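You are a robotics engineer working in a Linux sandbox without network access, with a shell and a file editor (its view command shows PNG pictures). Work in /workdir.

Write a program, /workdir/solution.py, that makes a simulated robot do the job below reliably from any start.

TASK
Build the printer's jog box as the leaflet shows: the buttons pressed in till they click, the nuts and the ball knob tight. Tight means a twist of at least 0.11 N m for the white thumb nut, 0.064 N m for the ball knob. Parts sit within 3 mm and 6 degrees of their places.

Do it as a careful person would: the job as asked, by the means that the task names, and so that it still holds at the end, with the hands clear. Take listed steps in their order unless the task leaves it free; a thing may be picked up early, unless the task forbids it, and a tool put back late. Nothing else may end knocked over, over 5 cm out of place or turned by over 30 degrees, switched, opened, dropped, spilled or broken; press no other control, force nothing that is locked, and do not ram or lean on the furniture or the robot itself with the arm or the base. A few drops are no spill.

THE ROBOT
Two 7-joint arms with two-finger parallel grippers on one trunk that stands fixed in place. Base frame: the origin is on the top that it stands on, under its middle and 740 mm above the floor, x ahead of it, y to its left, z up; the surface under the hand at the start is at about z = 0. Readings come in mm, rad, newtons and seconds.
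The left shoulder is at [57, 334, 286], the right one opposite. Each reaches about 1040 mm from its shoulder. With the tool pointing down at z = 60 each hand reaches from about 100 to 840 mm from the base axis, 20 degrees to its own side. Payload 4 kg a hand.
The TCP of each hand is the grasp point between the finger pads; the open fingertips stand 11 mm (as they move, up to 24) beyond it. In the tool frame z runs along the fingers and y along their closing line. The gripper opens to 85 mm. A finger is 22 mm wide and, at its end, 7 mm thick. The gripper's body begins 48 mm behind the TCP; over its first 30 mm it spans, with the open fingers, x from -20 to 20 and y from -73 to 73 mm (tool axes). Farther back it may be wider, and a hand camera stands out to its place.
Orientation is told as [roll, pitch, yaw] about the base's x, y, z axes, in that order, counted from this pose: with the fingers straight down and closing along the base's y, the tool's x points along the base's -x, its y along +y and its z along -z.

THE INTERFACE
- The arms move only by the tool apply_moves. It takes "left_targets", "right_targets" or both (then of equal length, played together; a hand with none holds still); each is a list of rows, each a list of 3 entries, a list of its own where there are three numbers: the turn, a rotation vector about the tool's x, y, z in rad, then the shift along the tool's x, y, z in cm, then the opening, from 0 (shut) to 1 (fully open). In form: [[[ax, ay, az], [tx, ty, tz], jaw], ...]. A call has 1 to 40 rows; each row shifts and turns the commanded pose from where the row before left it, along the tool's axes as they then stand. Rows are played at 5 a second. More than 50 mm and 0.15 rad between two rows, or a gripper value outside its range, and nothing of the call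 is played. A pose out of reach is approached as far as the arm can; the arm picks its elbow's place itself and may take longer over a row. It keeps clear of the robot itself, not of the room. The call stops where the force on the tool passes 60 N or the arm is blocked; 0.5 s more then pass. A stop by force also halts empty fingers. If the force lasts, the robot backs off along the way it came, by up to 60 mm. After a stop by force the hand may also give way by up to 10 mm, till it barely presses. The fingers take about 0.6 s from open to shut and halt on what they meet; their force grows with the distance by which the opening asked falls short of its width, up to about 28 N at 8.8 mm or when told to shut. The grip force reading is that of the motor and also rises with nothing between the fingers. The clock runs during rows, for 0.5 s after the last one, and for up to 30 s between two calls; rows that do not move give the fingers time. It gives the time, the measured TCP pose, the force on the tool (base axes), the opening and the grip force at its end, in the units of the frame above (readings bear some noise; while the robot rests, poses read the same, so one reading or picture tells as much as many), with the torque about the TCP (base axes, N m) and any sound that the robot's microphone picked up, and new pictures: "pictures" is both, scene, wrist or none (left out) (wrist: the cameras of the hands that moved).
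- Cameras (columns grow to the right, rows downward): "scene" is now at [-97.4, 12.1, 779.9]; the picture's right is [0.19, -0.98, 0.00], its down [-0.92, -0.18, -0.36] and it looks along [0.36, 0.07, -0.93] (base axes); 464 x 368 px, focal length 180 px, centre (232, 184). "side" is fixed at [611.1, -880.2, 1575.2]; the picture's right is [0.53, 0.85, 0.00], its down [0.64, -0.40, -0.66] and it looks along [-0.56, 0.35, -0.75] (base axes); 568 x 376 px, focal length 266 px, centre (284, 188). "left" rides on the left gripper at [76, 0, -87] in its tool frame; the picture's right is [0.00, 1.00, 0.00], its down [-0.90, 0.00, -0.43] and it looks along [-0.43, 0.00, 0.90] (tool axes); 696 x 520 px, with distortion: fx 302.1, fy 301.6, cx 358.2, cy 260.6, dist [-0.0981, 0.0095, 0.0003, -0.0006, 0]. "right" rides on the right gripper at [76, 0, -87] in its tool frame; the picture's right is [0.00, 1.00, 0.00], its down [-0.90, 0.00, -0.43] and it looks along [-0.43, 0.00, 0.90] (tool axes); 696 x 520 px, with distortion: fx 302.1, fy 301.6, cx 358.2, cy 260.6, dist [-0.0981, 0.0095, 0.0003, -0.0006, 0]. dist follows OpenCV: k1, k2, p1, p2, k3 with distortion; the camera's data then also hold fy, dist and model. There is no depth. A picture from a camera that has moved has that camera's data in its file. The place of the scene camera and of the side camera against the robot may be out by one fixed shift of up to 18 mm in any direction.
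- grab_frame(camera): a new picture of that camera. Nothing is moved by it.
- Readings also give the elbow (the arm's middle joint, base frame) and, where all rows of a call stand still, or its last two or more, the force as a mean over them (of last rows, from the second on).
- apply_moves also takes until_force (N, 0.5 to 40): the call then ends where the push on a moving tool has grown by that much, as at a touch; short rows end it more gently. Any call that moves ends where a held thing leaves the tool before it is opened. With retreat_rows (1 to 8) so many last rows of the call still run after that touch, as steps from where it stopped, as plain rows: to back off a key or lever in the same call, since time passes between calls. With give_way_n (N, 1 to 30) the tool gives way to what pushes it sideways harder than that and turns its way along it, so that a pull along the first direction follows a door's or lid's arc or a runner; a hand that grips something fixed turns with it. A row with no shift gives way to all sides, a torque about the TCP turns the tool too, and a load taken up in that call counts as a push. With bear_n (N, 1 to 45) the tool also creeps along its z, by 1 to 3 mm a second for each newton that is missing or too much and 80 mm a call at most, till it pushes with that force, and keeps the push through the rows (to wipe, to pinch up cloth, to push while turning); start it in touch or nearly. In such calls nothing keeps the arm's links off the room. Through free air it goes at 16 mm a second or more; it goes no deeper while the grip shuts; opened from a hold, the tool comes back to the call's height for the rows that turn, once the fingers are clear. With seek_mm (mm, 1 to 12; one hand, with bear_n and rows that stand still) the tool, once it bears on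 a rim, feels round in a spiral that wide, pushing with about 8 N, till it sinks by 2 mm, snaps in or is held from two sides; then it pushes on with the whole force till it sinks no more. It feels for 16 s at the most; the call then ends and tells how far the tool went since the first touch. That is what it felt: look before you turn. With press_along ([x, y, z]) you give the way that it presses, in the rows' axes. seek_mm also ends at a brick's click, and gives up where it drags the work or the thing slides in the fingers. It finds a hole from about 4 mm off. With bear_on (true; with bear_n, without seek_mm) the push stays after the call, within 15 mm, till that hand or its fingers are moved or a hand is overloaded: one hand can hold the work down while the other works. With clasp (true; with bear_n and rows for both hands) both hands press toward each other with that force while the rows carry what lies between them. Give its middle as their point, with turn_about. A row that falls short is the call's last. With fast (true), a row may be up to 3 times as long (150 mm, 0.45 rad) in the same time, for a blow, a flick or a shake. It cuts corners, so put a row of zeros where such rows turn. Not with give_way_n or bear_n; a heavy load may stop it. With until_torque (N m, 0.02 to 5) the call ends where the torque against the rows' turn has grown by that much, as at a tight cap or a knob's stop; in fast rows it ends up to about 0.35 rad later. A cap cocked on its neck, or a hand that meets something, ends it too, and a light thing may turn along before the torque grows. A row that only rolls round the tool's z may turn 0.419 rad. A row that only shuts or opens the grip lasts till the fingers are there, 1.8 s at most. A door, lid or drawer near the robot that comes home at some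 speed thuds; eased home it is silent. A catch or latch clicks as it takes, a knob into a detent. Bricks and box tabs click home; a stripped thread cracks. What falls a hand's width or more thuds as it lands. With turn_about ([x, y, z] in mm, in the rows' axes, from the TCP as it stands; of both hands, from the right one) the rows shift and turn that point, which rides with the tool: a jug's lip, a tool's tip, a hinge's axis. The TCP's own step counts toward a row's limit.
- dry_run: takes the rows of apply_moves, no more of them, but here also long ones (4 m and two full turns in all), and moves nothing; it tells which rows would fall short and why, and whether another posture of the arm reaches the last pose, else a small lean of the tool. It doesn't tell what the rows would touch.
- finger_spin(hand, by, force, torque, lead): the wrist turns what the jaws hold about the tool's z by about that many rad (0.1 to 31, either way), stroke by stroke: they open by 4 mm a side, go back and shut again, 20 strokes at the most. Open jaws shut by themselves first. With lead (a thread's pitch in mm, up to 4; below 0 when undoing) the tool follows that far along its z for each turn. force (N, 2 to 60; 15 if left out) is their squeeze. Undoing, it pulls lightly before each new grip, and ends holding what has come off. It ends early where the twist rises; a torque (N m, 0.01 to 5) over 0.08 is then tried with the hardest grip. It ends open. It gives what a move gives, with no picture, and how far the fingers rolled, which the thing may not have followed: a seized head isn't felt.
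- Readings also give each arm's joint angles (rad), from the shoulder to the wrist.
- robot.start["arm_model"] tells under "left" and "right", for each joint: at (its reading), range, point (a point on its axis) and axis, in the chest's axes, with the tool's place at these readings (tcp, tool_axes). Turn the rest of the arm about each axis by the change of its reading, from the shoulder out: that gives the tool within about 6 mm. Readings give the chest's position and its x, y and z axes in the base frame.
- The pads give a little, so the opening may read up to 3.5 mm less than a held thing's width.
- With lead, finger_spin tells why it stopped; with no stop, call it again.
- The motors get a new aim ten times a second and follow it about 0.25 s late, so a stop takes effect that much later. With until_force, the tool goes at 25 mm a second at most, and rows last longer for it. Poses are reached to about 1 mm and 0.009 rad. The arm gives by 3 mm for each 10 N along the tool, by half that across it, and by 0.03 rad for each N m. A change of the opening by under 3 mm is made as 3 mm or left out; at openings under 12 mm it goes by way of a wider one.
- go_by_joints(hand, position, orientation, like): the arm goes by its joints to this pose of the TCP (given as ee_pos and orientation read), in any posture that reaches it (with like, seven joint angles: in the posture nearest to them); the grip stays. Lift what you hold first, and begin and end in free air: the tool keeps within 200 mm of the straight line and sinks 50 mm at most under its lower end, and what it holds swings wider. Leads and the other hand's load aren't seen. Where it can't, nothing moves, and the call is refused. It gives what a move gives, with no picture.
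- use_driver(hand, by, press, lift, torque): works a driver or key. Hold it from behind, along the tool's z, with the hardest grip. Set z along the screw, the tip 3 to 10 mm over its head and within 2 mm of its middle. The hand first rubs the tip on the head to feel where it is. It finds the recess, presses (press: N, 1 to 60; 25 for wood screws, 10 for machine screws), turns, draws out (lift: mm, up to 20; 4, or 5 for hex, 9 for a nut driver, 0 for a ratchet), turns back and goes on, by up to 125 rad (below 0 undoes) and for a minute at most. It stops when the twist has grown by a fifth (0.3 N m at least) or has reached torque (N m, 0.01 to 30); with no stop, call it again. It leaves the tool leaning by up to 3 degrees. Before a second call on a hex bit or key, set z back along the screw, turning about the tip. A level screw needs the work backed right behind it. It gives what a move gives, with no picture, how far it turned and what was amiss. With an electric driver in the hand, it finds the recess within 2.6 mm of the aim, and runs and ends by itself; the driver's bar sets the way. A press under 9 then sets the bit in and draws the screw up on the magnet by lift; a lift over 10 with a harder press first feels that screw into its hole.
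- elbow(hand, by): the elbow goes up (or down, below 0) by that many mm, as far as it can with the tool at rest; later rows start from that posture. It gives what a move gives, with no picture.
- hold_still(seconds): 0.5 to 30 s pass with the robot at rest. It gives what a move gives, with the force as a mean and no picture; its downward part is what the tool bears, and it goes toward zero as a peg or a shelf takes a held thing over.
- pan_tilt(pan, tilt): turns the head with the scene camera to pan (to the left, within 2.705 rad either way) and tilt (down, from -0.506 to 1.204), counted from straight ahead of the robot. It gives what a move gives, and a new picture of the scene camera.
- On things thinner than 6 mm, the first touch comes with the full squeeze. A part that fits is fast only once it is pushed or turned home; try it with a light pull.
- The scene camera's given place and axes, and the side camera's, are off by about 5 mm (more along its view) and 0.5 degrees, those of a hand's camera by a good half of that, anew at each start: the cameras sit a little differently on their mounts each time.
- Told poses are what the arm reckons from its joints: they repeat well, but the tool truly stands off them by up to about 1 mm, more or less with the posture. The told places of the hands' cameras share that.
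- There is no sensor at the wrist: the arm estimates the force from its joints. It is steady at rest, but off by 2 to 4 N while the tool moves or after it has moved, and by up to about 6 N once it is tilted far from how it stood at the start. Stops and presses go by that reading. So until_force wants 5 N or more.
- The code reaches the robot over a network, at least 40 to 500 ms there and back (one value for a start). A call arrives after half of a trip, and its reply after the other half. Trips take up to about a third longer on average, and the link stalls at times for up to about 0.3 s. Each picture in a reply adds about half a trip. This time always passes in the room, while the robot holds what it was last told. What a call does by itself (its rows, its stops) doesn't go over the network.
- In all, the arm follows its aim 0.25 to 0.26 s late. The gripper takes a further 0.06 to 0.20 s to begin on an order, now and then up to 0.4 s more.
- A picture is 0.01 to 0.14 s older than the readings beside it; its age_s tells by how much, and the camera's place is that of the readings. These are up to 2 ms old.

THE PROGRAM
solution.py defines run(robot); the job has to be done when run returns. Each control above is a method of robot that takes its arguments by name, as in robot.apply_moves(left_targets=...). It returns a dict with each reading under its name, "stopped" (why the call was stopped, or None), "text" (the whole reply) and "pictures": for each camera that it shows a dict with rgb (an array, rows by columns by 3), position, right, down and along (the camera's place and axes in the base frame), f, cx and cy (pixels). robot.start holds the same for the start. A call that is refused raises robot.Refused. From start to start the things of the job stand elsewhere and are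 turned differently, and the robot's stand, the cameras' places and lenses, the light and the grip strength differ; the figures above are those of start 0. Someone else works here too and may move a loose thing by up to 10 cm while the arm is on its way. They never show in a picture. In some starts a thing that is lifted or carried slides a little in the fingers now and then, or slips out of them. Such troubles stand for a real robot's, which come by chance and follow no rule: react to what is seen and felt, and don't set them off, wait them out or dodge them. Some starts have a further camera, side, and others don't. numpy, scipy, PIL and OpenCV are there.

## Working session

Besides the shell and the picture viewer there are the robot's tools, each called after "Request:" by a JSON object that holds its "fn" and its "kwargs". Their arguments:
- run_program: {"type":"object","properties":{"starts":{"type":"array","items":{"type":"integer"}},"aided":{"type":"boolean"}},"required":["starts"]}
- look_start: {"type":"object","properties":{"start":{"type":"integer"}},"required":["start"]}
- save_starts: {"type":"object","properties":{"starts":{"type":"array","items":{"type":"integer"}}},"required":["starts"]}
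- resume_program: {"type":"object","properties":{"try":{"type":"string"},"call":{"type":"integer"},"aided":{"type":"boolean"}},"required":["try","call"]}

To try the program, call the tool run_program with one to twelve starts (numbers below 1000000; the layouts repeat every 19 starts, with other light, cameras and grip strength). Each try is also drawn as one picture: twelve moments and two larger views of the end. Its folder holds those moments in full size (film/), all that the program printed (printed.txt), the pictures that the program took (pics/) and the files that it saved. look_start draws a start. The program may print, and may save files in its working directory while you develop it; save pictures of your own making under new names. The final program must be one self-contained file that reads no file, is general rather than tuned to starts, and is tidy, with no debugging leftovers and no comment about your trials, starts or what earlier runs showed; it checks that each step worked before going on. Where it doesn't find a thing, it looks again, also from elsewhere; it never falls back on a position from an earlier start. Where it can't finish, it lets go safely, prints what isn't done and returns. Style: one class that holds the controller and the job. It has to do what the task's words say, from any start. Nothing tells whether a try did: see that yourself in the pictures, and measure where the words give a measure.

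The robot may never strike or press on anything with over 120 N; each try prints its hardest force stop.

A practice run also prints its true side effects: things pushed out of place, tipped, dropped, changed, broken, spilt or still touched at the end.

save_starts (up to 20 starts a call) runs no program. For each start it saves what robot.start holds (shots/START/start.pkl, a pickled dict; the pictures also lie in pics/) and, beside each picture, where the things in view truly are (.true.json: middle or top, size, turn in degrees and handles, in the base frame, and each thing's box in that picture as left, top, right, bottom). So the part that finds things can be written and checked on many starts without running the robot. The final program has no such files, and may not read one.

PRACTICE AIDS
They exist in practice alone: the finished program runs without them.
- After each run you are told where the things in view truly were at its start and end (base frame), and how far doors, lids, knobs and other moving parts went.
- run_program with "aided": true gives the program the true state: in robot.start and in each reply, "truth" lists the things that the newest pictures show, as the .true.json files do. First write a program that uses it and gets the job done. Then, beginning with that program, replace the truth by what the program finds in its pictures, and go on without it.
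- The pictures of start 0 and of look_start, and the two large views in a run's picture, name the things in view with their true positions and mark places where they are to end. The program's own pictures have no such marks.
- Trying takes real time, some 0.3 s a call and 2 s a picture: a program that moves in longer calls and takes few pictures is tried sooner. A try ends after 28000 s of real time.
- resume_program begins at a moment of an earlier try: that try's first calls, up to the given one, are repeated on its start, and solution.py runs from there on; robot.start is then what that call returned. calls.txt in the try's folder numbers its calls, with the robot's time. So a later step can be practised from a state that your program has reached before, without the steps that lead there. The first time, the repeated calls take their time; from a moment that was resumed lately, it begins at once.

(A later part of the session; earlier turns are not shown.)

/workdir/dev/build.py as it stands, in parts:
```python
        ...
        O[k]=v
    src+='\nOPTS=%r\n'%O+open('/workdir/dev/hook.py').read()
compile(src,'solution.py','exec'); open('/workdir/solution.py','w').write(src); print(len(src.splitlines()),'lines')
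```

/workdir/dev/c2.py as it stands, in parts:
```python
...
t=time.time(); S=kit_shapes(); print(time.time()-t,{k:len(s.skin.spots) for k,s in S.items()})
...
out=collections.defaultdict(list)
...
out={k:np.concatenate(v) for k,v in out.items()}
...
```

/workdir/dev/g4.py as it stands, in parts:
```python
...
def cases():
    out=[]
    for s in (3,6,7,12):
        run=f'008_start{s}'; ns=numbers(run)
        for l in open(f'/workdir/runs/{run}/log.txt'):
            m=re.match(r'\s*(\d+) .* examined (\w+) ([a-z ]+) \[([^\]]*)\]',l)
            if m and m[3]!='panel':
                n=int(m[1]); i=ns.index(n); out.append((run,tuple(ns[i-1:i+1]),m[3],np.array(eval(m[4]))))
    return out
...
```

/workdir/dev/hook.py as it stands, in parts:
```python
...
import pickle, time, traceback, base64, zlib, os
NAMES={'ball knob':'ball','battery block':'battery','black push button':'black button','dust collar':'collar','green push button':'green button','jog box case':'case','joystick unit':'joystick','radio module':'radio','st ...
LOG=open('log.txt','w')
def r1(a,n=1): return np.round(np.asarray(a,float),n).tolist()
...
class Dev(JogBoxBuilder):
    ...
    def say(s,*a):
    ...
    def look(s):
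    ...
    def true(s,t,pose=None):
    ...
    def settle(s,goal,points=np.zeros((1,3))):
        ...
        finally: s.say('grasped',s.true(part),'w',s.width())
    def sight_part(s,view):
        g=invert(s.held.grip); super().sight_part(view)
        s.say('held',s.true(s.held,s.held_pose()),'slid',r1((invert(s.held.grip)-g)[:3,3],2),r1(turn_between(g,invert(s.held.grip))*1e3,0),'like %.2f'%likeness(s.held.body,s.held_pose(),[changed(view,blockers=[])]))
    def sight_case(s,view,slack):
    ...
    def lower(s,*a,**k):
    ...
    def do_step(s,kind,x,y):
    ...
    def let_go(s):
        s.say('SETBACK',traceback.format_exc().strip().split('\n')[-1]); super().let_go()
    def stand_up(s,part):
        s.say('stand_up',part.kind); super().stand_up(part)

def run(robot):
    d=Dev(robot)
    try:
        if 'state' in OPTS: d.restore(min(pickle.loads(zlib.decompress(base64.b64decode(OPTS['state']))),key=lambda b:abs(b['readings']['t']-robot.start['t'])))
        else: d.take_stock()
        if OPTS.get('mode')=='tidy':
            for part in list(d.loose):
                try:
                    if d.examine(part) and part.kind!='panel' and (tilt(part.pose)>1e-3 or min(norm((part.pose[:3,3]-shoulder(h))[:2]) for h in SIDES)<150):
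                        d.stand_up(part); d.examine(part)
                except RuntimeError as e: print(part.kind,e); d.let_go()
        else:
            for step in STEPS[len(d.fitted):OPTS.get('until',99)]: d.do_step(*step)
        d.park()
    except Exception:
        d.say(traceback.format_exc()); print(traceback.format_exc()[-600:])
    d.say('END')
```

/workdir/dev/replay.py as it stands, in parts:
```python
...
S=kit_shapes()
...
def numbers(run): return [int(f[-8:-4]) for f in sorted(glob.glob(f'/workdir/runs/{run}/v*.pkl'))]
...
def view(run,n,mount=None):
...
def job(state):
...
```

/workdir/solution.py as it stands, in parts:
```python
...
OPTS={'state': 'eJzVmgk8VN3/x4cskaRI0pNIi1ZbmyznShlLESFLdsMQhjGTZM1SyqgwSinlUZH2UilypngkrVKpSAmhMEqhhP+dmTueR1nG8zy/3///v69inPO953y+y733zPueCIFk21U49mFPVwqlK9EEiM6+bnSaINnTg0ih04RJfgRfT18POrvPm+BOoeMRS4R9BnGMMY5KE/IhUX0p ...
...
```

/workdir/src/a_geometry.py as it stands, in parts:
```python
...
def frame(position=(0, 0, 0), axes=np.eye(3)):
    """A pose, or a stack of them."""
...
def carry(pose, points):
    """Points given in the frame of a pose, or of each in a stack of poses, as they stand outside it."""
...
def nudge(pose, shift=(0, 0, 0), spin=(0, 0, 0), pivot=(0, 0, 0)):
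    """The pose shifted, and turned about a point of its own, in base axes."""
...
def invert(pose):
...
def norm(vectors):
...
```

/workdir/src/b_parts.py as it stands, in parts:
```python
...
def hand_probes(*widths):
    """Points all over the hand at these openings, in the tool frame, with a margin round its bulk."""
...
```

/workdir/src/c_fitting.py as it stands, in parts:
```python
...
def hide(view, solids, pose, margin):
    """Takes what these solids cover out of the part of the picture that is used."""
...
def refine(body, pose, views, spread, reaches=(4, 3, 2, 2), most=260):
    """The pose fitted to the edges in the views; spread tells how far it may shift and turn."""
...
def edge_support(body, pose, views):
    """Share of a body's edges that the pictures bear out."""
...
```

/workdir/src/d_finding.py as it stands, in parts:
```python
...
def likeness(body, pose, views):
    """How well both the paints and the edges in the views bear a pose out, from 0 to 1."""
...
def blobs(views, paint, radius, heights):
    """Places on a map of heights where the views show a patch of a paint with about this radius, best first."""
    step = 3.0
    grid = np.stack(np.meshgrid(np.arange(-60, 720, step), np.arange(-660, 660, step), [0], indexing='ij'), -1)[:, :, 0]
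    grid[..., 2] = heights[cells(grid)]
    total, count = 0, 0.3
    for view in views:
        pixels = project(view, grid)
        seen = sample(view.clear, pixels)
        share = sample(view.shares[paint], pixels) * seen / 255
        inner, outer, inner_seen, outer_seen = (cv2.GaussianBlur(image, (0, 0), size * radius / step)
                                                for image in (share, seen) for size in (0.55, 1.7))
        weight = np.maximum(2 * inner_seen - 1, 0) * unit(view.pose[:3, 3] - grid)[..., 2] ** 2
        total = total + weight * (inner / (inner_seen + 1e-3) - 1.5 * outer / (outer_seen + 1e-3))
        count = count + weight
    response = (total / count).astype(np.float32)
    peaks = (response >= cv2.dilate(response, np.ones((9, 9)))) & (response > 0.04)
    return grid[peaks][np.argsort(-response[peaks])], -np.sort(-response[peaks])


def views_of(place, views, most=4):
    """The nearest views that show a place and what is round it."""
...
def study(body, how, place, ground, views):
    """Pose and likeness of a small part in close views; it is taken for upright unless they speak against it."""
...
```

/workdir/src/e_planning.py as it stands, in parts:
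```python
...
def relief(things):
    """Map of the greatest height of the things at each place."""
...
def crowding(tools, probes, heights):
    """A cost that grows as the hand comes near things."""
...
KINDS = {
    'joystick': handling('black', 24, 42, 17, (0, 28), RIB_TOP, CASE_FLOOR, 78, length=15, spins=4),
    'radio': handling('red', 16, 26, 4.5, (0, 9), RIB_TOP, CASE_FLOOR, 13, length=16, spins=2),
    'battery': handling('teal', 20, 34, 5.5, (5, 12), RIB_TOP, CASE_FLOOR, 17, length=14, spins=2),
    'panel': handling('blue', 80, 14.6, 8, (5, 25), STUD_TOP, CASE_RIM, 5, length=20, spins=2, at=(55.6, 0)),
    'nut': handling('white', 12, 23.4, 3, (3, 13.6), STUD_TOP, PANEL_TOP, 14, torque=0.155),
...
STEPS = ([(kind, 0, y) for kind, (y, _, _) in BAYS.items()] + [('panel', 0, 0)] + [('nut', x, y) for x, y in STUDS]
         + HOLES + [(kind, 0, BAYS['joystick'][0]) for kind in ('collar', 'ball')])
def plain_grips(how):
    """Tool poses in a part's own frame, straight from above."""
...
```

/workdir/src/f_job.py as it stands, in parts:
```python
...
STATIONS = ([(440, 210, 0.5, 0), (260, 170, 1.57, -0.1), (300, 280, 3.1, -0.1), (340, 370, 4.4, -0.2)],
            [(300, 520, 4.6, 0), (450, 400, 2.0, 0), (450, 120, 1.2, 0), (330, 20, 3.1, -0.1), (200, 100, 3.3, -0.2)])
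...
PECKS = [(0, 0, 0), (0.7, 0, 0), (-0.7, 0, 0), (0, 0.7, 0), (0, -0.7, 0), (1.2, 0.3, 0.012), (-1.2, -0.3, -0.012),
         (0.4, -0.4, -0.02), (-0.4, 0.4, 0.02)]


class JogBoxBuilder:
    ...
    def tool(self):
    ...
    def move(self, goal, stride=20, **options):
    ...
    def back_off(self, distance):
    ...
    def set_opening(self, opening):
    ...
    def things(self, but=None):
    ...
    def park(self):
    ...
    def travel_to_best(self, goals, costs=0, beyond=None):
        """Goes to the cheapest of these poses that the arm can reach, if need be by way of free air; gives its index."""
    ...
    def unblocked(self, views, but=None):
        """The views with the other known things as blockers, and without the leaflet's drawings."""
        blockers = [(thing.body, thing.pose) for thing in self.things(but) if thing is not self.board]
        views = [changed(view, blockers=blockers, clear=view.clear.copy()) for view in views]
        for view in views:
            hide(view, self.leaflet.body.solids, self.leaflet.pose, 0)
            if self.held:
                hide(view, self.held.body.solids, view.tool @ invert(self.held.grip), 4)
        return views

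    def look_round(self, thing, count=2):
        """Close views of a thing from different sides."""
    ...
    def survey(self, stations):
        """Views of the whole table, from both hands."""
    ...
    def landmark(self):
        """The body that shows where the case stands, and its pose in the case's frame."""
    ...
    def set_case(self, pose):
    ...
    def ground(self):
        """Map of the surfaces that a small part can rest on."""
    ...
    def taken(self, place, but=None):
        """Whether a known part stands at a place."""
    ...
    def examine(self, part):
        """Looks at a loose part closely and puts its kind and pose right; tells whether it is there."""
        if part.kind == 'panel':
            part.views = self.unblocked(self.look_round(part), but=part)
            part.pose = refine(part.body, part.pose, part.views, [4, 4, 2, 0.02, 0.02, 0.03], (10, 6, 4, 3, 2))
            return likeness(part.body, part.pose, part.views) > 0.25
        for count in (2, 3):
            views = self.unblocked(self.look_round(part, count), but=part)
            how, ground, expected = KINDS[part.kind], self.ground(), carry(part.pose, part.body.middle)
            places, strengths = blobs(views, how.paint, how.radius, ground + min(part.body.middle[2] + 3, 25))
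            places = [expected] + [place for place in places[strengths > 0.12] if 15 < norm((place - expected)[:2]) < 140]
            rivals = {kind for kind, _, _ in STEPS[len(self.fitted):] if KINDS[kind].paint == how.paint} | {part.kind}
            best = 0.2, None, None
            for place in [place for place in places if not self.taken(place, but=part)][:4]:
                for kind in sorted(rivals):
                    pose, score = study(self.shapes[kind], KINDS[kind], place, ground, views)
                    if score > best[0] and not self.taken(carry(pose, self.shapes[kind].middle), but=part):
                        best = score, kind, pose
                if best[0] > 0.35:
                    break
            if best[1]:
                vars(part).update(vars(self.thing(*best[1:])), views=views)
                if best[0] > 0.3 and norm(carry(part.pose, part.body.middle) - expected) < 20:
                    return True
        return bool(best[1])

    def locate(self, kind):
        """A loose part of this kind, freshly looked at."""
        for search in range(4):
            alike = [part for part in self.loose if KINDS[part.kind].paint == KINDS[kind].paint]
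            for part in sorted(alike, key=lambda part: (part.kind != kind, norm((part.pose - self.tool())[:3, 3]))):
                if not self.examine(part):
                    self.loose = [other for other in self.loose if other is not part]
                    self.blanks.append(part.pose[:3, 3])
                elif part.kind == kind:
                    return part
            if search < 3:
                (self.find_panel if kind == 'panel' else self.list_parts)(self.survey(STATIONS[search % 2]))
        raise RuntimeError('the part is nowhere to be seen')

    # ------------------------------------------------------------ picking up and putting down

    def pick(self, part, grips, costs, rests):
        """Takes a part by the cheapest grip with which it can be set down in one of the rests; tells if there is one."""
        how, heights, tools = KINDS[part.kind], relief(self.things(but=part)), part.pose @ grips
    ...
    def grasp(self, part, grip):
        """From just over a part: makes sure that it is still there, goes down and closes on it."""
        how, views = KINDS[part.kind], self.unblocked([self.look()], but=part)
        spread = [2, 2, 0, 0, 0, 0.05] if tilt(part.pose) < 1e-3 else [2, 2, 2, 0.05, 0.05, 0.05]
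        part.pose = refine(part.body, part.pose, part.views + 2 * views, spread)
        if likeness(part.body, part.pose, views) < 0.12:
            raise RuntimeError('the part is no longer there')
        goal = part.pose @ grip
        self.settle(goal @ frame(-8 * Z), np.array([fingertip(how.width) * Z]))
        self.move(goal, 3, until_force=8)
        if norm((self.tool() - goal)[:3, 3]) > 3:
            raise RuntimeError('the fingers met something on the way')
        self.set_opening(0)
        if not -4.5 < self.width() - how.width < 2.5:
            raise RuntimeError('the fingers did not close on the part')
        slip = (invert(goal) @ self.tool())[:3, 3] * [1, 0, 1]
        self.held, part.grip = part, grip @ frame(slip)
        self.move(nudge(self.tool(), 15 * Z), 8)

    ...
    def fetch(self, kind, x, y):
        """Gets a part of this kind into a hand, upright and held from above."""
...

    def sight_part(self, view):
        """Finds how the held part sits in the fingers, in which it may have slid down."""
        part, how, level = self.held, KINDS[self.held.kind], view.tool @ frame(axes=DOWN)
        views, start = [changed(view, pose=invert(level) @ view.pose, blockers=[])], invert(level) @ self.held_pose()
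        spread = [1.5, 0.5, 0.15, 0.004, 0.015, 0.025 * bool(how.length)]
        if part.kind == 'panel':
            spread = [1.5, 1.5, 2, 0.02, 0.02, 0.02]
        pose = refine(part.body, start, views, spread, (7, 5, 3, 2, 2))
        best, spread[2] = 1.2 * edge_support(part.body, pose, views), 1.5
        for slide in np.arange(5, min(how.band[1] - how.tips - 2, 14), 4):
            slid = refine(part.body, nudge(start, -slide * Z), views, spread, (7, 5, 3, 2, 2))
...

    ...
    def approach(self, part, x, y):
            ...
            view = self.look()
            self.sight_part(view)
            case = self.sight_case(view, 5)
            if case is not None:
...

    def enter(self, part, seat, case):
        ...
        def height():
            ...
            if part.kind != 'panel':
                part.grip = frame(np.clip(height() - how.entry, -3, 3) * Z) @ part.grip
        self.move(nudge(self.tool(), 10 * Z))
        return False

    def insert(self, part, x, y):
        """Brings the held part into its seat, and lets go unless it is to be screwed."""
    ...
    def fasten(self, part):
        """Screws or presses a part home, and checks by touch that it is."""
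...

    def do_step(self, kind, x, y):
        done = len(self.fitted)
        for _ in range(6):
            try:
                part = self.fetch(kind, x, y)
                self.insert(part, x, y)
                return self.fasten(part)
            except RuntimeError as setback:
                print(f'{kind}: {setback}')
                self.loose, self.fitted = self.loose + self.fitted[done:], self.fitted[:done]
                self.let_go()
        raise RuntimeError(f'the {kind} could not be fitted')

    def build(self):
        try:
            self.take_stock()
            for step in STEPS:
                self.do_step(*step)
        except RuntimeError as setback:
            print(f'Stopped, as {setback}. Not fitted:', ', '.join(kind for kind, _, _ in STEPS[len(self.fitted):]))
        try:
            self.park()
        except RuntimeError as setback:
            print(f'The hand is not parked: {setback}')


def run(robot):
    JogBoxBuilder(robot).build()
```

View /tmp/a.png

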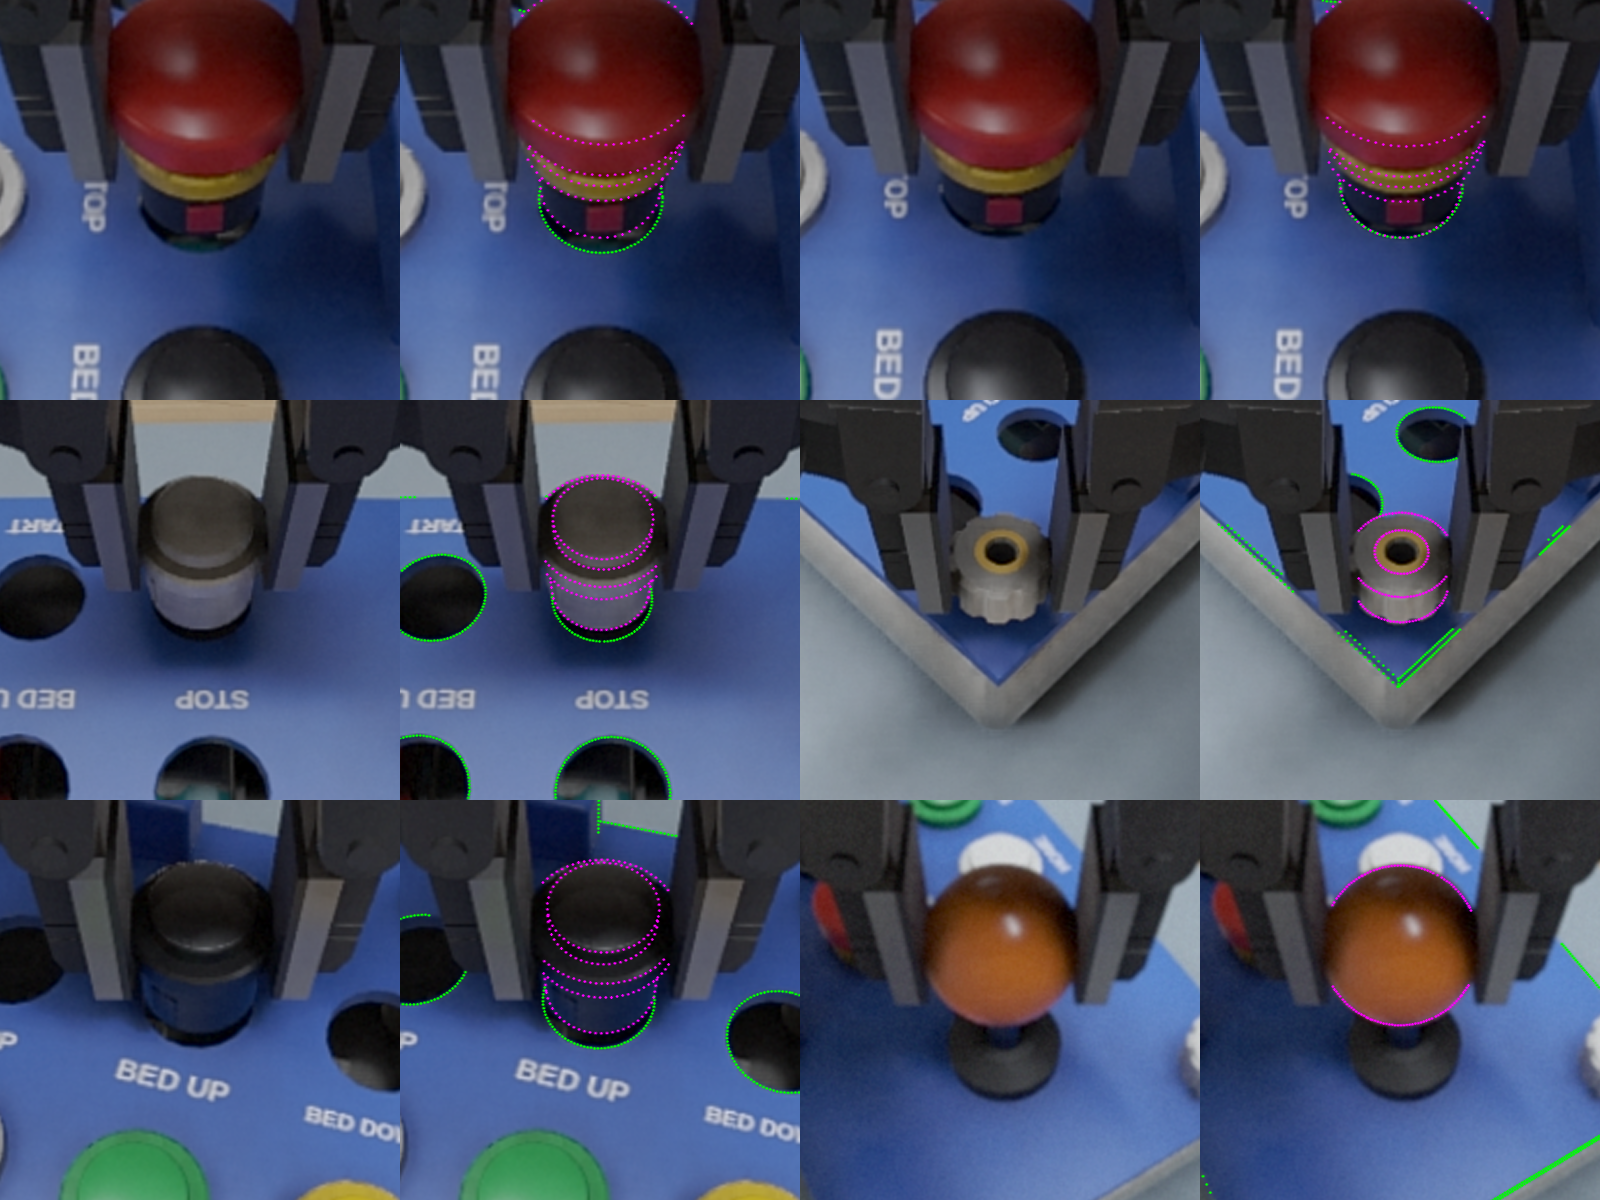

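```bash
cd /workdir/dev; cat > h5.py <<'E'
"""presence check stats at grasp views; examine stats"""
from replay import *
import re
for run in sys.argv[1:]:
    ns=numbers(run); L=open(f'/workdir/runs/{run}/log.txt').read().split('\n')
    for l in L:
        m=re.match(r'\s*(\d+) .* grasp lean',l)
        if not m or int(m[1])+1 not in ns: continue
        n=int(m[1])+1; v=view(run,n); J=job(v.state)
        part=min(J.loose,key=lambda p:norm((carry(p.pose,p.body.middle+([55,0,0] if p.kind=='panel' else 0))-carry(v.tool,45*Z))))
        vs=J.unblocked([v],but=part); out=[]
        for sh in ((0,0),(7,0),(0,-12),(-20,10),(30,25),(-10,-40)):
            p=refine(part.body,nudge(part.pose,(*sh,0)),vs,[2,2,0,0,0,.05]); out.append('%.2f/%.2f(%2.0f)'%(edge_support(part.body,p,vs),likeness(part.body,p,vs),norm((p-part.pose)[:2,3])))
        print(run[-2:],n,'%-13s'%part.kind,*out)
E
python h5.py 012_start15 010_start17 010_start2 2>&1 | cut -c1-130 | awk '!s[$3$1]++ || $3=="white"'; grep -h "examined" ../runs/008*/log.txt | grep -E "nut|white" | sed -E 's/.*examined (\w+) (\w+).*like/\1 \2/' | paste -sd' '
```

```text
15 225 panel         0.66/0.53( 1) 0.36/0.24( 8) 0.35/0.24(12) 0.05/0.03(22) 0.06/0.02(39) 0.06/0.03(41)
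15 254 nut           0.46/0.21( 0) 0.20/0.02( 7) 0.12/0.00(12) 0.06/0.00(23) 0.05/0.00(40) 0.01/0.00(41)
15 355 white button  0.57/0.03( 0) 0.21/0.00( 7) 0.10/0.00(12) 0.12/0.00(22) 0.24/0.00(39) 0.10/0.00(41)
15 366 white button  0.60/0.10( 0) 0.15/0.01( 7) 0.12/0.00(13) 0.13/0.00(22) 0.09/0.00(38) 0.11/0.00(41)
15 377 white button  0.57/0.00( 0) 0.15/0.00( 6) 0.11/0.00(12) 0.12/0.00(22) 0.07/0.00(39) 0.07/0.00(42)
15 397 white button  0.58/0.01( 0) 0.19/0.00( 6) 0.11/0.00(12) 0.12/0.00(23) 0.08/0.00(40) 0.11/0.00(42)
15 408 white button  0.59/0.19( 0) 0.15/0.03( 6) 0.13/0.01(12) 0.12/0.01(23) 0.07/0.00(40) 0.11/0.00(41)
15 444 green button  0.56/0.45( 1) 0.12/0.06( 6) 0.14/0.05(11) 0.07/0.00(23) 0.03/0.00(39) 0.08/0.00(41)
15 484 yellow button 0.59/0.38( 0) 0.12/0.03( 7) 0.11/0.00(13) 0.05/0.00(23) 0.02/0.00(39) 0.02/0.00(41)
15 515 black button  0.44/0.40( 0) 0.18/0.09( 7) 0.14/0.06(12) 0.16/0.06(21) 0.16/0.00(40) 0.12/0.00(41)
15 586 stop button   0.61/0.47( 1) 0.18/0.07( 7) 0.09/0.03(12) 0.07/0.00(24) 0.05/0.00(39) 0.03/0.00(41)
15 631 collar        0.67/0.62( 0) 0.16/0.15( 8) 0.08/0.06(12) 0.05/0.00(23) 0.03/0.00(38) 0.05/0.00(41)
15 667 ball          0.76/0.58( 1) 0.20/0.10( 7) 0.08/0.01(11) 0.09/0.00(23) 0.05/0.00(39) 0.03/0.00(41)
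17 63 radio         0.61/0.38( 1) 0.23/0.06( 7) 0.14/0.00(12) 0.08/0.00(22) 0.12/0.00(38) 0.16/0.00(40)
17 116 battery       0.60/0.38( 1) 0.11/0.04( 7) 0.08/0.01(12) 0.10/0.00(22) 0.10/0.00(39) 0.07/0.00(41)
17 154 joystick      0.68/0.58( 1) 0.19/0.06( 7) 0.12/0.02(12) 0.15/0.01(22) 0.08/0.00(39) 0.06/0.00(42)
17 193 panel         0.72/0.58( 1) 0.41/0.26( 8) 0.38/0.25(12) 0.14/0.07(21) 0.06/0.02(40) 0.05/0.02(41)
t2 63 radio         0.69/0.51( 0) 0.19/0.06( 6) 0.20/0.02(11) 0.26/0.00(21) 0.11/0.00(39) 0.13/0.00(41)
t2 120 battery       0.49/0.24( 2) 0.21/0.08( 6) 0.12/0.02(13) 0.06/0.00(22) 0.08/0.00(40) 0.18/0.00(40)
True white 0.41 True white 0.30 True nut 0.29 True nut 0.39 True nut 0.38 True nut 0.21  307  588.0  817 r examined False nut [481.9, -194.6, 17.2] tilt 8 yaw 82.5 low 9.0 | TRUE d[-1.1, 0.4, 2.2] tilt 2 yaw 101.0 z[8.0, 22.0]  True white 0.22 False white 0.00 True nut 0.29 True nut 0.35 True white 0.34 True white 0.40 True white 0.43 True white 0.40 True nut 0.26 True nut 0.34
```

```bash
cd /workdir/dev; cat g4.py | cut -c1-200; python g4.py 2>&1 | grep -E "nut|white" | cut -c1-150
```

```text
"""regression of study() on the examine views of run 008"""
from replay import *
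import re
from multiprocessing import Pool
M=pickle.load(open('/tmp/mounts.pkl','rb'))
def cases():
    out=[]
    for s in (3,6,7,12):
        run=f'008_start{s}'; ns=numbers(run)
        for l in open(f'/workdir/runs/{run}/log.txt'):
            m=re.match(r'\s*(\d+) .* examined (\w+) ([a-z ]+) \[([^\]]*)\]',l)
            if m and m[3]!='panel':
                n=int(m[1]); i=ns.index(n); out.append((run,tuple(ns[i-1:i+1]),m[3],np.array(eval(m[4]))))
    return out
def load(c):
    run,ns,kind,at=c
    vs=[view(run,n,M[run,rec(run,n)['hand']]) for n in ns]
    J=job(vs[-1].state); T=truth(vs[-1],kind)
    if not T: return None
    t=min(T,key=lambda t:norm(at[:2]-t['centre'][:2]))
    part=min(J.loose,key=lambda p:norm(carry(p.pose,p.body.middle)[:2]-at[:2]))
    return J,part,t,J.unblocked(vs,but=part)
def one(c):
    r=load(c)
    if not r: return f'{c[:3]} no truth'
    J,part,t,vs=r; kind=c[2]; b=S[kind]; g=J.ground(); pl=np.array(t['centre'])+[2,-2,0]; t0=time.time()
    pose,sc=study(b,KINDS[c[2]],[*pl[:2],g[cells(pl)]],g,vs)
    d=carry(pose,b.middle)-t['centre']; tl=np.degrees(tilt(pose))
    bad=abs(tl-t['tilt'])>6 or (t["tilt"]<3)!=(tl<0.1) or norm(d[:2])>2.5
    return '%-12s %3d %-13s d%-18s tilt %3.0f/%3d yaw %5.1f like %.2f %s %s'%(c[0],c[1][-1],kind,np.round(d,1).tolist(),tl,t['tilt'],np.degrees(wrap(heading(pose[:3,0])-np.radians(t['yaw']+90),np.pi/2
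if __name__=='__main__':
    cs=[c for c in cases() if not sys.argv[1:] or any(a in c[2] for a in sys.argv[1:])]
    for l in Pool(2).map(one,sorted(cs,key=lambda c:c[2])): print(l)
008_start3   266 nut           d[0.2, 1.2, -0.1]   tilt  88/ 90 yaw   0.0 like 0.27  
008_start3   307 nut           d[0.5, 1.7, -0.4]   tilt   0/  2 yaw   0.0 like 0.34  
008_start6   207 nut           d[0.3, 0.3, 0.1]    tilt   0/  0 yaw   0.0 like 0.36  
008_start6   237 nut           d[0.0, 0.2, 0.2]    tilt   0/  0 yaw   0.0 like 0.36  
008_start7   224 nut           d[-0.4, 0.7, -0.2]  tilt   0/  2 yaw   0.0 like 0.26  
008_start7   281 nut           d[0.8, 0.9, 1.2]    tilt  89/ 90 yaw   0.0 like 0.32  
008_start12  247 nut           d[0.3, 0.9, -0.0]   tilt   0/  0 yaw   0.0 like 0.32  
008_start12  311 nut           d[0.9, 0.5, 0.4]    tilt  43/ 42 yaw   0.0 like 0.36  
008_start12  334 nut           d[0.6, 1.3, -0.1]   tilt   0/  0 yaw   0.0 like 0.43  
008_start3   350 white button  d[0.2, 1.1, -0.2]   tilt   0/  0 yaw   0.0 like 0.39  
008_start3   382 white button  d[-0.3, 0.8, 0.2]   tilt   0/  0 yaw   0.0 like 0.38  
008_start6   304 white button  d[0.3, 0.3, 0.5]    tilt   0/  0 yaw   0.0 like 0.50  
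008_start6   326 white button  d[0.6, 0.1, 0.7]    tilt   0/  0 yaw   0.0 like 0.46  
008_start7   148 white button  d[-0.4, -0.2, 0.8]  tilt   0/  0 yaw   0.0 like 0.48  
008_start7   176 white button  d[-0.5, -0.1, 1.2]  tilt   0/  0 yaw   0.0 like 0.41  
008_start12  192 white button  d[0.9, 1.0, 0.8]    tilt   0/  0 yaw   0.0 like 0.51  
008_start12  215 white button  d[0.8, 0.7, 0.4]    tilt   0/  0 yaw   0.0 like 0.45  
```

```bash
cd /workdir/dev; cat > h6.py <<'E'
"""scores of distractors: study every kind at blob places that are not that kind"""
from replay import *
import re
from multiprocessing import Pool
def one(c):
    run,ns=c; vs=[view(run,n) for n in ns]; J=job(vs[-1].state); out=[]
    alltruth=[t for v in vs for t in v.truth]
    vs=J.unblocked(vs); g=J.ground()
    for v in vs: v.blockers=[b for b in v.blockers if b[0].radius>60]
    for kind in ('nut','white button','black button','collar','yellow button','green button','ball'):
        how=KINDS[kind]; b=S[kind]
        P,st=blobs(vs,how.paint,how.radius,g+min(b.middle[2]+3,25))
        for p,s in list(zip(P,st))[:5]:
            if s<0.12 or len(views_of(p,vs))<1 or norm(p[:2]-vs[-1].tool[:2,3])>260: continue
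            near=[t['name'] for t in alltruth if norm(p[:2]-t['centre'][:2])<22 and t['name'] not in('jog box case','jog box parts board','button panel')]
            if near or J.taken(p): continue
            pose,sc=study(b,how,p,g,vs)
            if sc>0.07: out.append('%s %s %s at %s rel board %s blob %.2f score %.2f'%(run,ns,kind,np.round(p),np.round(carry(invert(J.board.pose),p)),s,sc))
    return out
cs=[]
for run in sys.argv[1:]:
    ns=numbers(run)
    for l in open(f'/workdir/runs/{run}/log.txt'):
        m=re.match(r'\s*(\d+) .* examined',l)
        if m: i=ns.index(int(m[1])); cs.append((run,tuple(ns[i-1:i+1])))
for o in Pool(2).map(one,cs): 
    for l in o: print(l)
E
time python h6.py 012_start15 010_start17 | cut -c1-150
```

```text
012_start15 (219, 222) black button at [276. 171.  29.] rel board [-64.  71.  29.] blob 0.12 score 0.08
012_start15 (219, 222) collar at [348. 219.  17.] rel board [  8. 120.  17.] blob 0.18 score 0.11
012_start15 (248, 251) nut at [375. 273.  18.] rel board [ 34. 174.  18.] blob 0.27 score 0.10
012_start15 (248, 251) nut at [441. 276.  18.] rel board [100. 177.  18.] blob 0.25 score 0.09
012_start15 (248, 251) nut at [372. 423.  18.] rel board [ 30. 324.  18.] blob 0.17 score 0.23
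012_start15 (248, 251) collar at [408. 180.  17.] rel board [68. 81. 17.] blob 0.21 score 0.12
012_start15 (248, 251) collar at [408. 114.  17.] rel board [68. 15. 17.] blob 0.18 score 0.21
012_start15 (303, 306) nut at [264.   3.  18.] rel board [-75. -97.  18.] blob 0.15 score 0.15
012_start15 (303, 306) collar at [414.  12.  17.] rel board [ 75. -87.  17.] blob 0.21 score 0.16
012_start15 (349, 352) collar at [ 180. -189.    9.] rel board [-158. -289.    9.] blob 0.19 score 0.09
012_start15 (360, 363) nut at [ -9. -33.  10.] rel board [-348. -134.   10.] blob 0.19 score 0.07
012_start15 (360, 363) white button at [420.  27.  25.] rel board [ 81. -72.  25.] blob 0.13 score 0.16
012_start15 (360, 363) black button at [ 48. -36.  17.] rel board [-291. -137.   17.] blob 0.13 score 0.08
012_start15 (371, 374) nut at [-36. -21.  10.] rel board [-375. -122.   10.] blob 0.13 score 0.13
012_start15 (371, 374) white button at [-27. -27.  17.] rel board [-366. -128.   17.] blob 0.15 score 0.10
012_start15 (371, 374) black button at [153. -51.  17.] rel board [-186. -151.   17.] blob 0.19 score 0.12
012_start15 (371, 374) black button at [-60. -60.  17.] rel board [-399. -161.   17.] blob 0.15 score 0.21
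012_start15 (391, 394) black button at [ -60. -180.   17.] rel board [-398. -281.   17.] blob 0.14 score 0.17
012_start15 (402, 405) nut at [-9. 15. 10.] rel board [-348.  -86.   10.] blob 0.13 score 0.10
012_start15 (402, 405) black button at [ -60. -153.   17.] rel board [-398. -254.   17.] blob 0.14 score 0.13
012_start15 (436, 439) collar at [ -60. -240.    9.] rel board [-398. -341.    9.] blob 0.14 score 0.12
012_start15 (436, 439) collar at [ -60. -132.    9.] rel board [-399. -233.    9.] blob 0.14 score 0.14
012_start15 (478, 481) black button at [ 258. -159.   25.] rel board [ -80. -259.   25.] blob 0.23 score 0.16
012_start15 (478, 481) black button at [ 123. -120.   17.] rel board [-216. -220.   17.] blob 0.14 score 0.40
012_start15 (478, 481) collar at [  75. -153.    9.] rel board [-263. -254.    9.] blob 0.13 score 0.23
012_start15 (509, 512) nut at [-21. -21.  10.] rel board [-360. -122.   10.] blob 0.16 score 0.09
012_start15 (509, 512) collar at [  81. -171.    9.] rel board [-257. -272.    9.] blob 0.21 score 0.10
012_start15 (545, 548) black button at [ 255. -207.   25.] rel board [ -83. -307.   25.] blob 0.19 score 0.14
012_start15 (545, 548) collar at [ 375. -453.    9.] rel board [  38. -552.    9.] blob 0.18 score 0.09
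012_start15 (545, 548) collar at [ 390. -495.    9.] rel board [  53. -594.    9.] blob 0.16 score 0.13
012_start15 (545, 548) ball at [ 381. -465.   19.] rel board [  44. -564.   19.] blob 0.14 score 0.08
012_start15 (578, 581) nut at [261.  42.  18.] rel board [-79. -58.  18.] blob 0.14 score 0.17
012_start15 (578, 581) collar at [ -60. -102.    9.] rel board [-399. -203.    9.] blob 0.13 score 0.19
012_start15 (578, 581) collar at [ -60. -210.    9.] rel board [-398. -311.    9.] blob 0.12 score 0.16
012_start15 (625, 628) nut at [411.  60.  18.] rel board [ 71. -39.  18.] blob 0.13 score 0.08
012_start15 (661, 664) collar at [ 381. -456.    9.] rel board [  44. -555.    9.] blob 0.20 score 0.08
012_start15 (661, 664) ball at [ 381. -468.   19.] rel board [  44. -567.   19.] blob 0.18 score 0.08
010_start17 (57, 60) black button at [-60. 444.  17.] rel board [-403.  439.   17.] blob 0.18 score 0.14
010_start17 (57, 60) black button at [-60. 396.  17.] rel board [-403.  391.   17.] blob 0.18 score 0.14
010_start17 (79, 82) black button at [138. 156.  17.] rel board [-203.  152.   17.] blob 0.15 score 0.28
010_start17 (110, 113) collar at [243. 300.  17.] rel board [-99. 297.  17.] blob 0.24 score 0.10
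010_start17 (146, 149) black button at [-60. 144.  17.] rel board [-401.  139.   17.] blob 0.16 score 0.17
010_start17 (263, 266) nut at [441. 174.  18.] rel board [100. 172.  18.] blob 0.26 score 0.07
010_start17 (295, 298) black button at [-60. 165.  17.] rel board [-401.  160.   17.] blob 0.16 score 0.11
010_start17 (333, 336) black button at [ -60. -192.   17.] rel board [-399. -197.   17.] blob 0.20 score 0.10
010_start17 (333, 336) black button at [ -60. -144.   17.] rel board [-399. -149.   17.] blob 0.20 score 0.09
010_start17 (365, 368) nut at [-18.  39.  10.] rel board [-358.   34.   10.] blob 0.27 score 0.21
010_start17 (365, 368) nut at [27. 18. 10.] rel board [-313.   13.   10.] blob 0.17 score 0.08
010_start17 (365, 368) white button at [-15.  39.  17.] rel board [-355.   34.   17.] blob 0.28 score 0.14
010_start17 (365, 368) collar at [-60. 171.   9.] rel board [-401.  166.    9.] blob 0.15 score 0.16
010_start17 (399, 402) nut at [-27. -36.  10.] rel board [-367.  -41.   10.] blob 0.25 score 0.22
010_start17 (399, 402) nut at [ 24. -15.  10.] rel board [-316.  -20.   10.] blob 0.18 score 0.08
010_start17 (399, 402) white button at [-21. -39.  17.] rel board [-361.  -44.   17.] blob 0.26 score 0.11
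010_start17 (437, 440) black button at [-60. 210.  17.] rel board [-402.  205.   17.] blob 0.24 score 0.14
010_start17 (437, 440) black button at [-60. 135.  17.] rel board [-401.  130.   17.] blob 0.22 score 0.14
010_start17 (469, 472) nut at [-12. -45.  10.] rel board [-352.  -50.   10.] blob 0.27 score 0.21
010_start17 (469, 472) white button at [-15. -45.  17.] rel board [-355.  -50.   17.] blob 0.27 score 0.11
010_start17 (480, 483) nut at [372. 174.  18.] rel board [ 31. 172.  18.] blob 0.26 score 0.09
010_start17 (512, 515) nut at [-39.  24.  10.] rel board [-379.   19.   10.] blob 0.20 score 0.22
010_start17 (512, 515) white button at [-30.  30.  17.] rel board [-370.   25.   17.] blob 0.20 score 0.10
010_start17 (512, 515) black button at [252. -93.  25.] rel board [-88. -96.  25.] blob 0.30 score 0.08
010_start17 (512, 515) collar at [252. -93.  17.] rel board [-88. -96.  17.] blob 0.34 score 0.15
010_start17 (550, 553) black button at [ -60. -141.   17.] rel board [-399. -146.   17.] blob 0.19 score 0.08
010_start17 (550, 553) black button at [ -60. -189.   17.] rel board [-399. -194.   17.] blob 0.19 score 0.08
010_start17 (582, 585) black button at [-60. 165.  17.] rel board [-401.  160.   17.] blob 0.16 score 0.11
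010_start17 (616, 619) nut at [-27. -36.  10.] rel board [-367.  -41.   10.] blob 0.25 score 0.20
010_start17 (616, 619) white button at [-15. -39.  17.] rel board [-355.  -44.   17.] blob 0.26 score 0.11
010_start17 (616, 619) black button at [-60. 165.  17.] rel board [-401.  160.   17.] blob 0.13 score 0.17
010_start17 (654, 657) black button at [-60. 210.  17.] rel board [-402.  205.   17.] blob 0.25 score 0.15
010_start17 (654, 657) black button at [-60. 132.  17.] rel board [-401.  127.   17.] blob 0.22 score 0.12
010_start17 (686, 689) nut at [-21. -45.  10.] rel board [-361.  -50.   10.] blob 0.28 score 0.22
010_start17 (686, 689) white button at [-15. -45.  17.] rel board [-355.  -50.   17.] blob 0.27 score 0.12
real	2m31.003s
user	4m42.999s
sys	0m1.750s
```

```bash
cd /workdir && python - <<'E'
p='src/f_job.py'; s=open(p).read()
def rep(a,b,cnt=1):
    global s
    assert s.count(a)>=1,a
    s=s.replace(a,b)
rep("best = 0.2, None, None","best = 0.17, None, None")
rep('''                    if score > best[0] and not self.taken(''','''                    score *= 1 if place is expected else 0.85
                    if score > best[0] and not self.taken(''')
rep("if best[0] > 0.35:","if best[0] > 0.3:")
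rep("if best[0] > 0.3 and norm(carry","if best[0] > 0.23 and norm(carry")
rep("if likeness(part.body, part.pose, views) < 0.12:","if edge_support(part.body, part.pose, views) < 0.28:")
rep("    def sight_part(self, view):","    def sight_part(self, view, reaches=(7, 5, 3, 2, 2)):")
rep("pose = refine(part.body, start, views, spread, (7, 5, 3, 2, 2))","pose = refine(part.body, start, views, spread, reaches)")
rep('''            self.sight_part(view)
            case = case if''','''            self.sight_part(view, (7, 5, 3, 2, 2) if how.length else (3, 2, 2))
            case = case if''')
rep("part.grip = frame(np.clip(height() - how.entry, -3, 3) * Z) @ part.grip","part.grip = frame((height() - np.clip(height(), how.entry - 2, how.entry + 0.5)) * Z) @ part.grip")
rep('''            hide(view, self.leaflet.body.solids, self.leaflet.pose, 0)
''','''            hide(view, self.leaflet.body.solids, self.leaflet.pose, 0)
            if self.board and not any(part.kind == 'panel' for part in self.loose):
                hide(view, self.board.body.solids[1:], self.board.pose, 1)
''')
a=s.index("    def do_step(self, kind, x, y):"); b=s.index("def run(robot):")
s=s[:a]+'''    def do_step(self, kind, x, y):
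        done = len(self.fitted)
        for attempt in range(7):
            try:
                if attempt in (3, 5):
                    self.search(kind, attempt // 2)
                part = self.fetch(kind, x, y)
                self.insert(part, x, y)
                return self.fasten(part)
            except SETBACKS as setback:
                print(f'{kind}: {setback}')
                self.loose, self.fitted = self.loose + self.fitted[done:], self.fitted[:done]
                self.let_go()
        raise RuntimeError(f'the {kind} could not be fitted')

    def put_back(self, home):
        """Screwing makes the box wander: slides it back by the panel's tab."""
        how, seat = KINDS['panel'], self.landmark()[1]
        ends = [(0, 100, 0), (0, -100, 0)]
        if not 1.5 < norm(carry(self.case.pose, ends) - carry(home, ends)).max() < 40:
            return
        grips = seat @ plain_grips(how)
        self.opening[self.hand] = how.width + 10
        costs = crowding(self.case.pose @ grips, hand_probes(how.width + 10), relief(self.things()))
        grip = grips[self.travel_to_best(nudge(self.case.pose @ grips, 45 * Z), costs)]
        case = self.sight_case(self.look(), 3)
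        if case is not None:
            self.settle(nudge(case @ grip, 22 * Z))
            if self.lower(22, stride=3) > 19:
                self.set_opening(0)
                goal = nudge(home, (case - home)[2, 3] * Z) @ invert(case) @ self.tool()
                self.move(goal, 2, until_force=20)
                self.set_opening(how.width + 10)
                self.set_case(home)
            self.back_off(45)

    def attempt(self, action, tries):
        for left in reversed(range(tries)):
            try:
                return action()
            except SETBACKS as setback:
                print(setback)
                if not left:
                    raise

    def build(self):
        try:
            self.attempt(self.take_stock, 3)
            home = self.case.pose
            for step in STEPS:
                self.do_step(*step)
            self.put_back(home)
        except SETBACKS as setback:
            print(f'Stopped, as {setback}. Not fitted:', ', '.join(kind for kind, _, _ in STEPS[len(self.fitted):]) or 'nothing')
        try:
            self.park()
        except SETBACKS as setback:
            print(f'The hand is not parked: {setback}')


'''+s[b:]
rep('''            if search < 3:
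                (self.find_panel if kind == 'panel' else self.list_parts)(self.survey(STATIONS[search % 2]))
        raise RuntimeError('the part is nowhere to be seen')
''','''            if search < 3:
                self.search(kind, search)
        raise RuntimeError('the part is nowhere to be seen')

    def search(self, kind, number):
        """Looks over the whole table again, from other places each time."""
        (self.find_panel if kind == 'panel' else self.list_parts)(self.survey(STATIONS[number % 2]))
''')
rep('''         (0.4, -0.4, -0.02), (-0.4, 0.4, 0.02)]
''','''         (0.4, -0.4, -0.02), (-0.4, 0.4, 0.02)]
SETBACKS = (RuntimeError, ValueError, IndexError)
''')
open(p,'w').write(s)
p='src/d_finding.py'; s=open(p).read()
rep("np.arange(-60, 720, step)","np.arange(15, 720, step)")
open(p,'w').write(s)
p='dev/hook.py'; s=open(p).read()
rep("def sight_part(s,view):","def sight_part(s,view,*a):"); rep("super().sight_part(view)","super().sight_part(view,*a)")
rep("s.say('SETBACK',traceback.format_exc().strip().split('\\n')[-1]); super().let_go()","t=traceback.format_exc().strip(); s.say('SETBACK',t.split('\\n')[-1] if 'RuntimeError:' in t else t); super().let_go()")
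rep("            for step in STEPS[len(d.fitted):OPTS.get('until',99)]: d.do_step(*step)\n","""            home=d.case.pose
            for step in STEPS[len(d.fitted):OPTS.get('until',99)]: d.do_step(*step)
            if len(d.fitted)==len(STEPS):
                d.say('put_back',r1(home[:2,3]),r1(d.case.pose[:2,3])); d.put_back(home); d.look_round(d.case,1); d.say('final',d.true(d.case))
""")
open(p,'w').write(s)
E
cat > dev/sm.sh <<'E'
#!/bin/bash
# summary of runs: sm.sh 013
for r in /workdir/runs/$1*; do echo "## $(basename $r) $(tail -1 $r/log.txt | awk '{print "calls",$1,"t",$2,"real",$3,$5}')"
echo "  pecks: $(grep ENTER $r/log.txt | sed -E 's/.*ENTER (...)[a-z ]* (T|F)[a-z]* pecks /\1:\2/' | sed 's/:T/:/' | paste -sd' ')"
echo "  press: $(grep ' press ' $r/log.txt | sed -E 's/.* press (...)[a-z ]* ([-0-9.]+) (T|F).*/\1\2\3/' | paste -sd' ')"
echo "  stand_up: $(grep stand_up $r/log.txt | sed -E 's/^ *([0-9]+) .*stand_up /\1:/' | paste -sd,)"
grep -E "SETBACK|LOST|Error|examined False|put_back|final" $r/log.txt | sed -E "s/^ *([0-9]+) +[0-9.]+ +[0-9]+ /  \1 /; s/RuntimeError: //; s/, /,/g" | cut -c1-150 | head -${N:-12}; done
E
chmod +x dev/sm.sh; cd dev; python g8.py 008_start3 | tail -2; cd ..; python dev/build.py until=14
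```

```text
008_start3 15s 14 loose
   leaflet [-5.4 -0.3 -0.5] tilt 0/0
1701 lines
```

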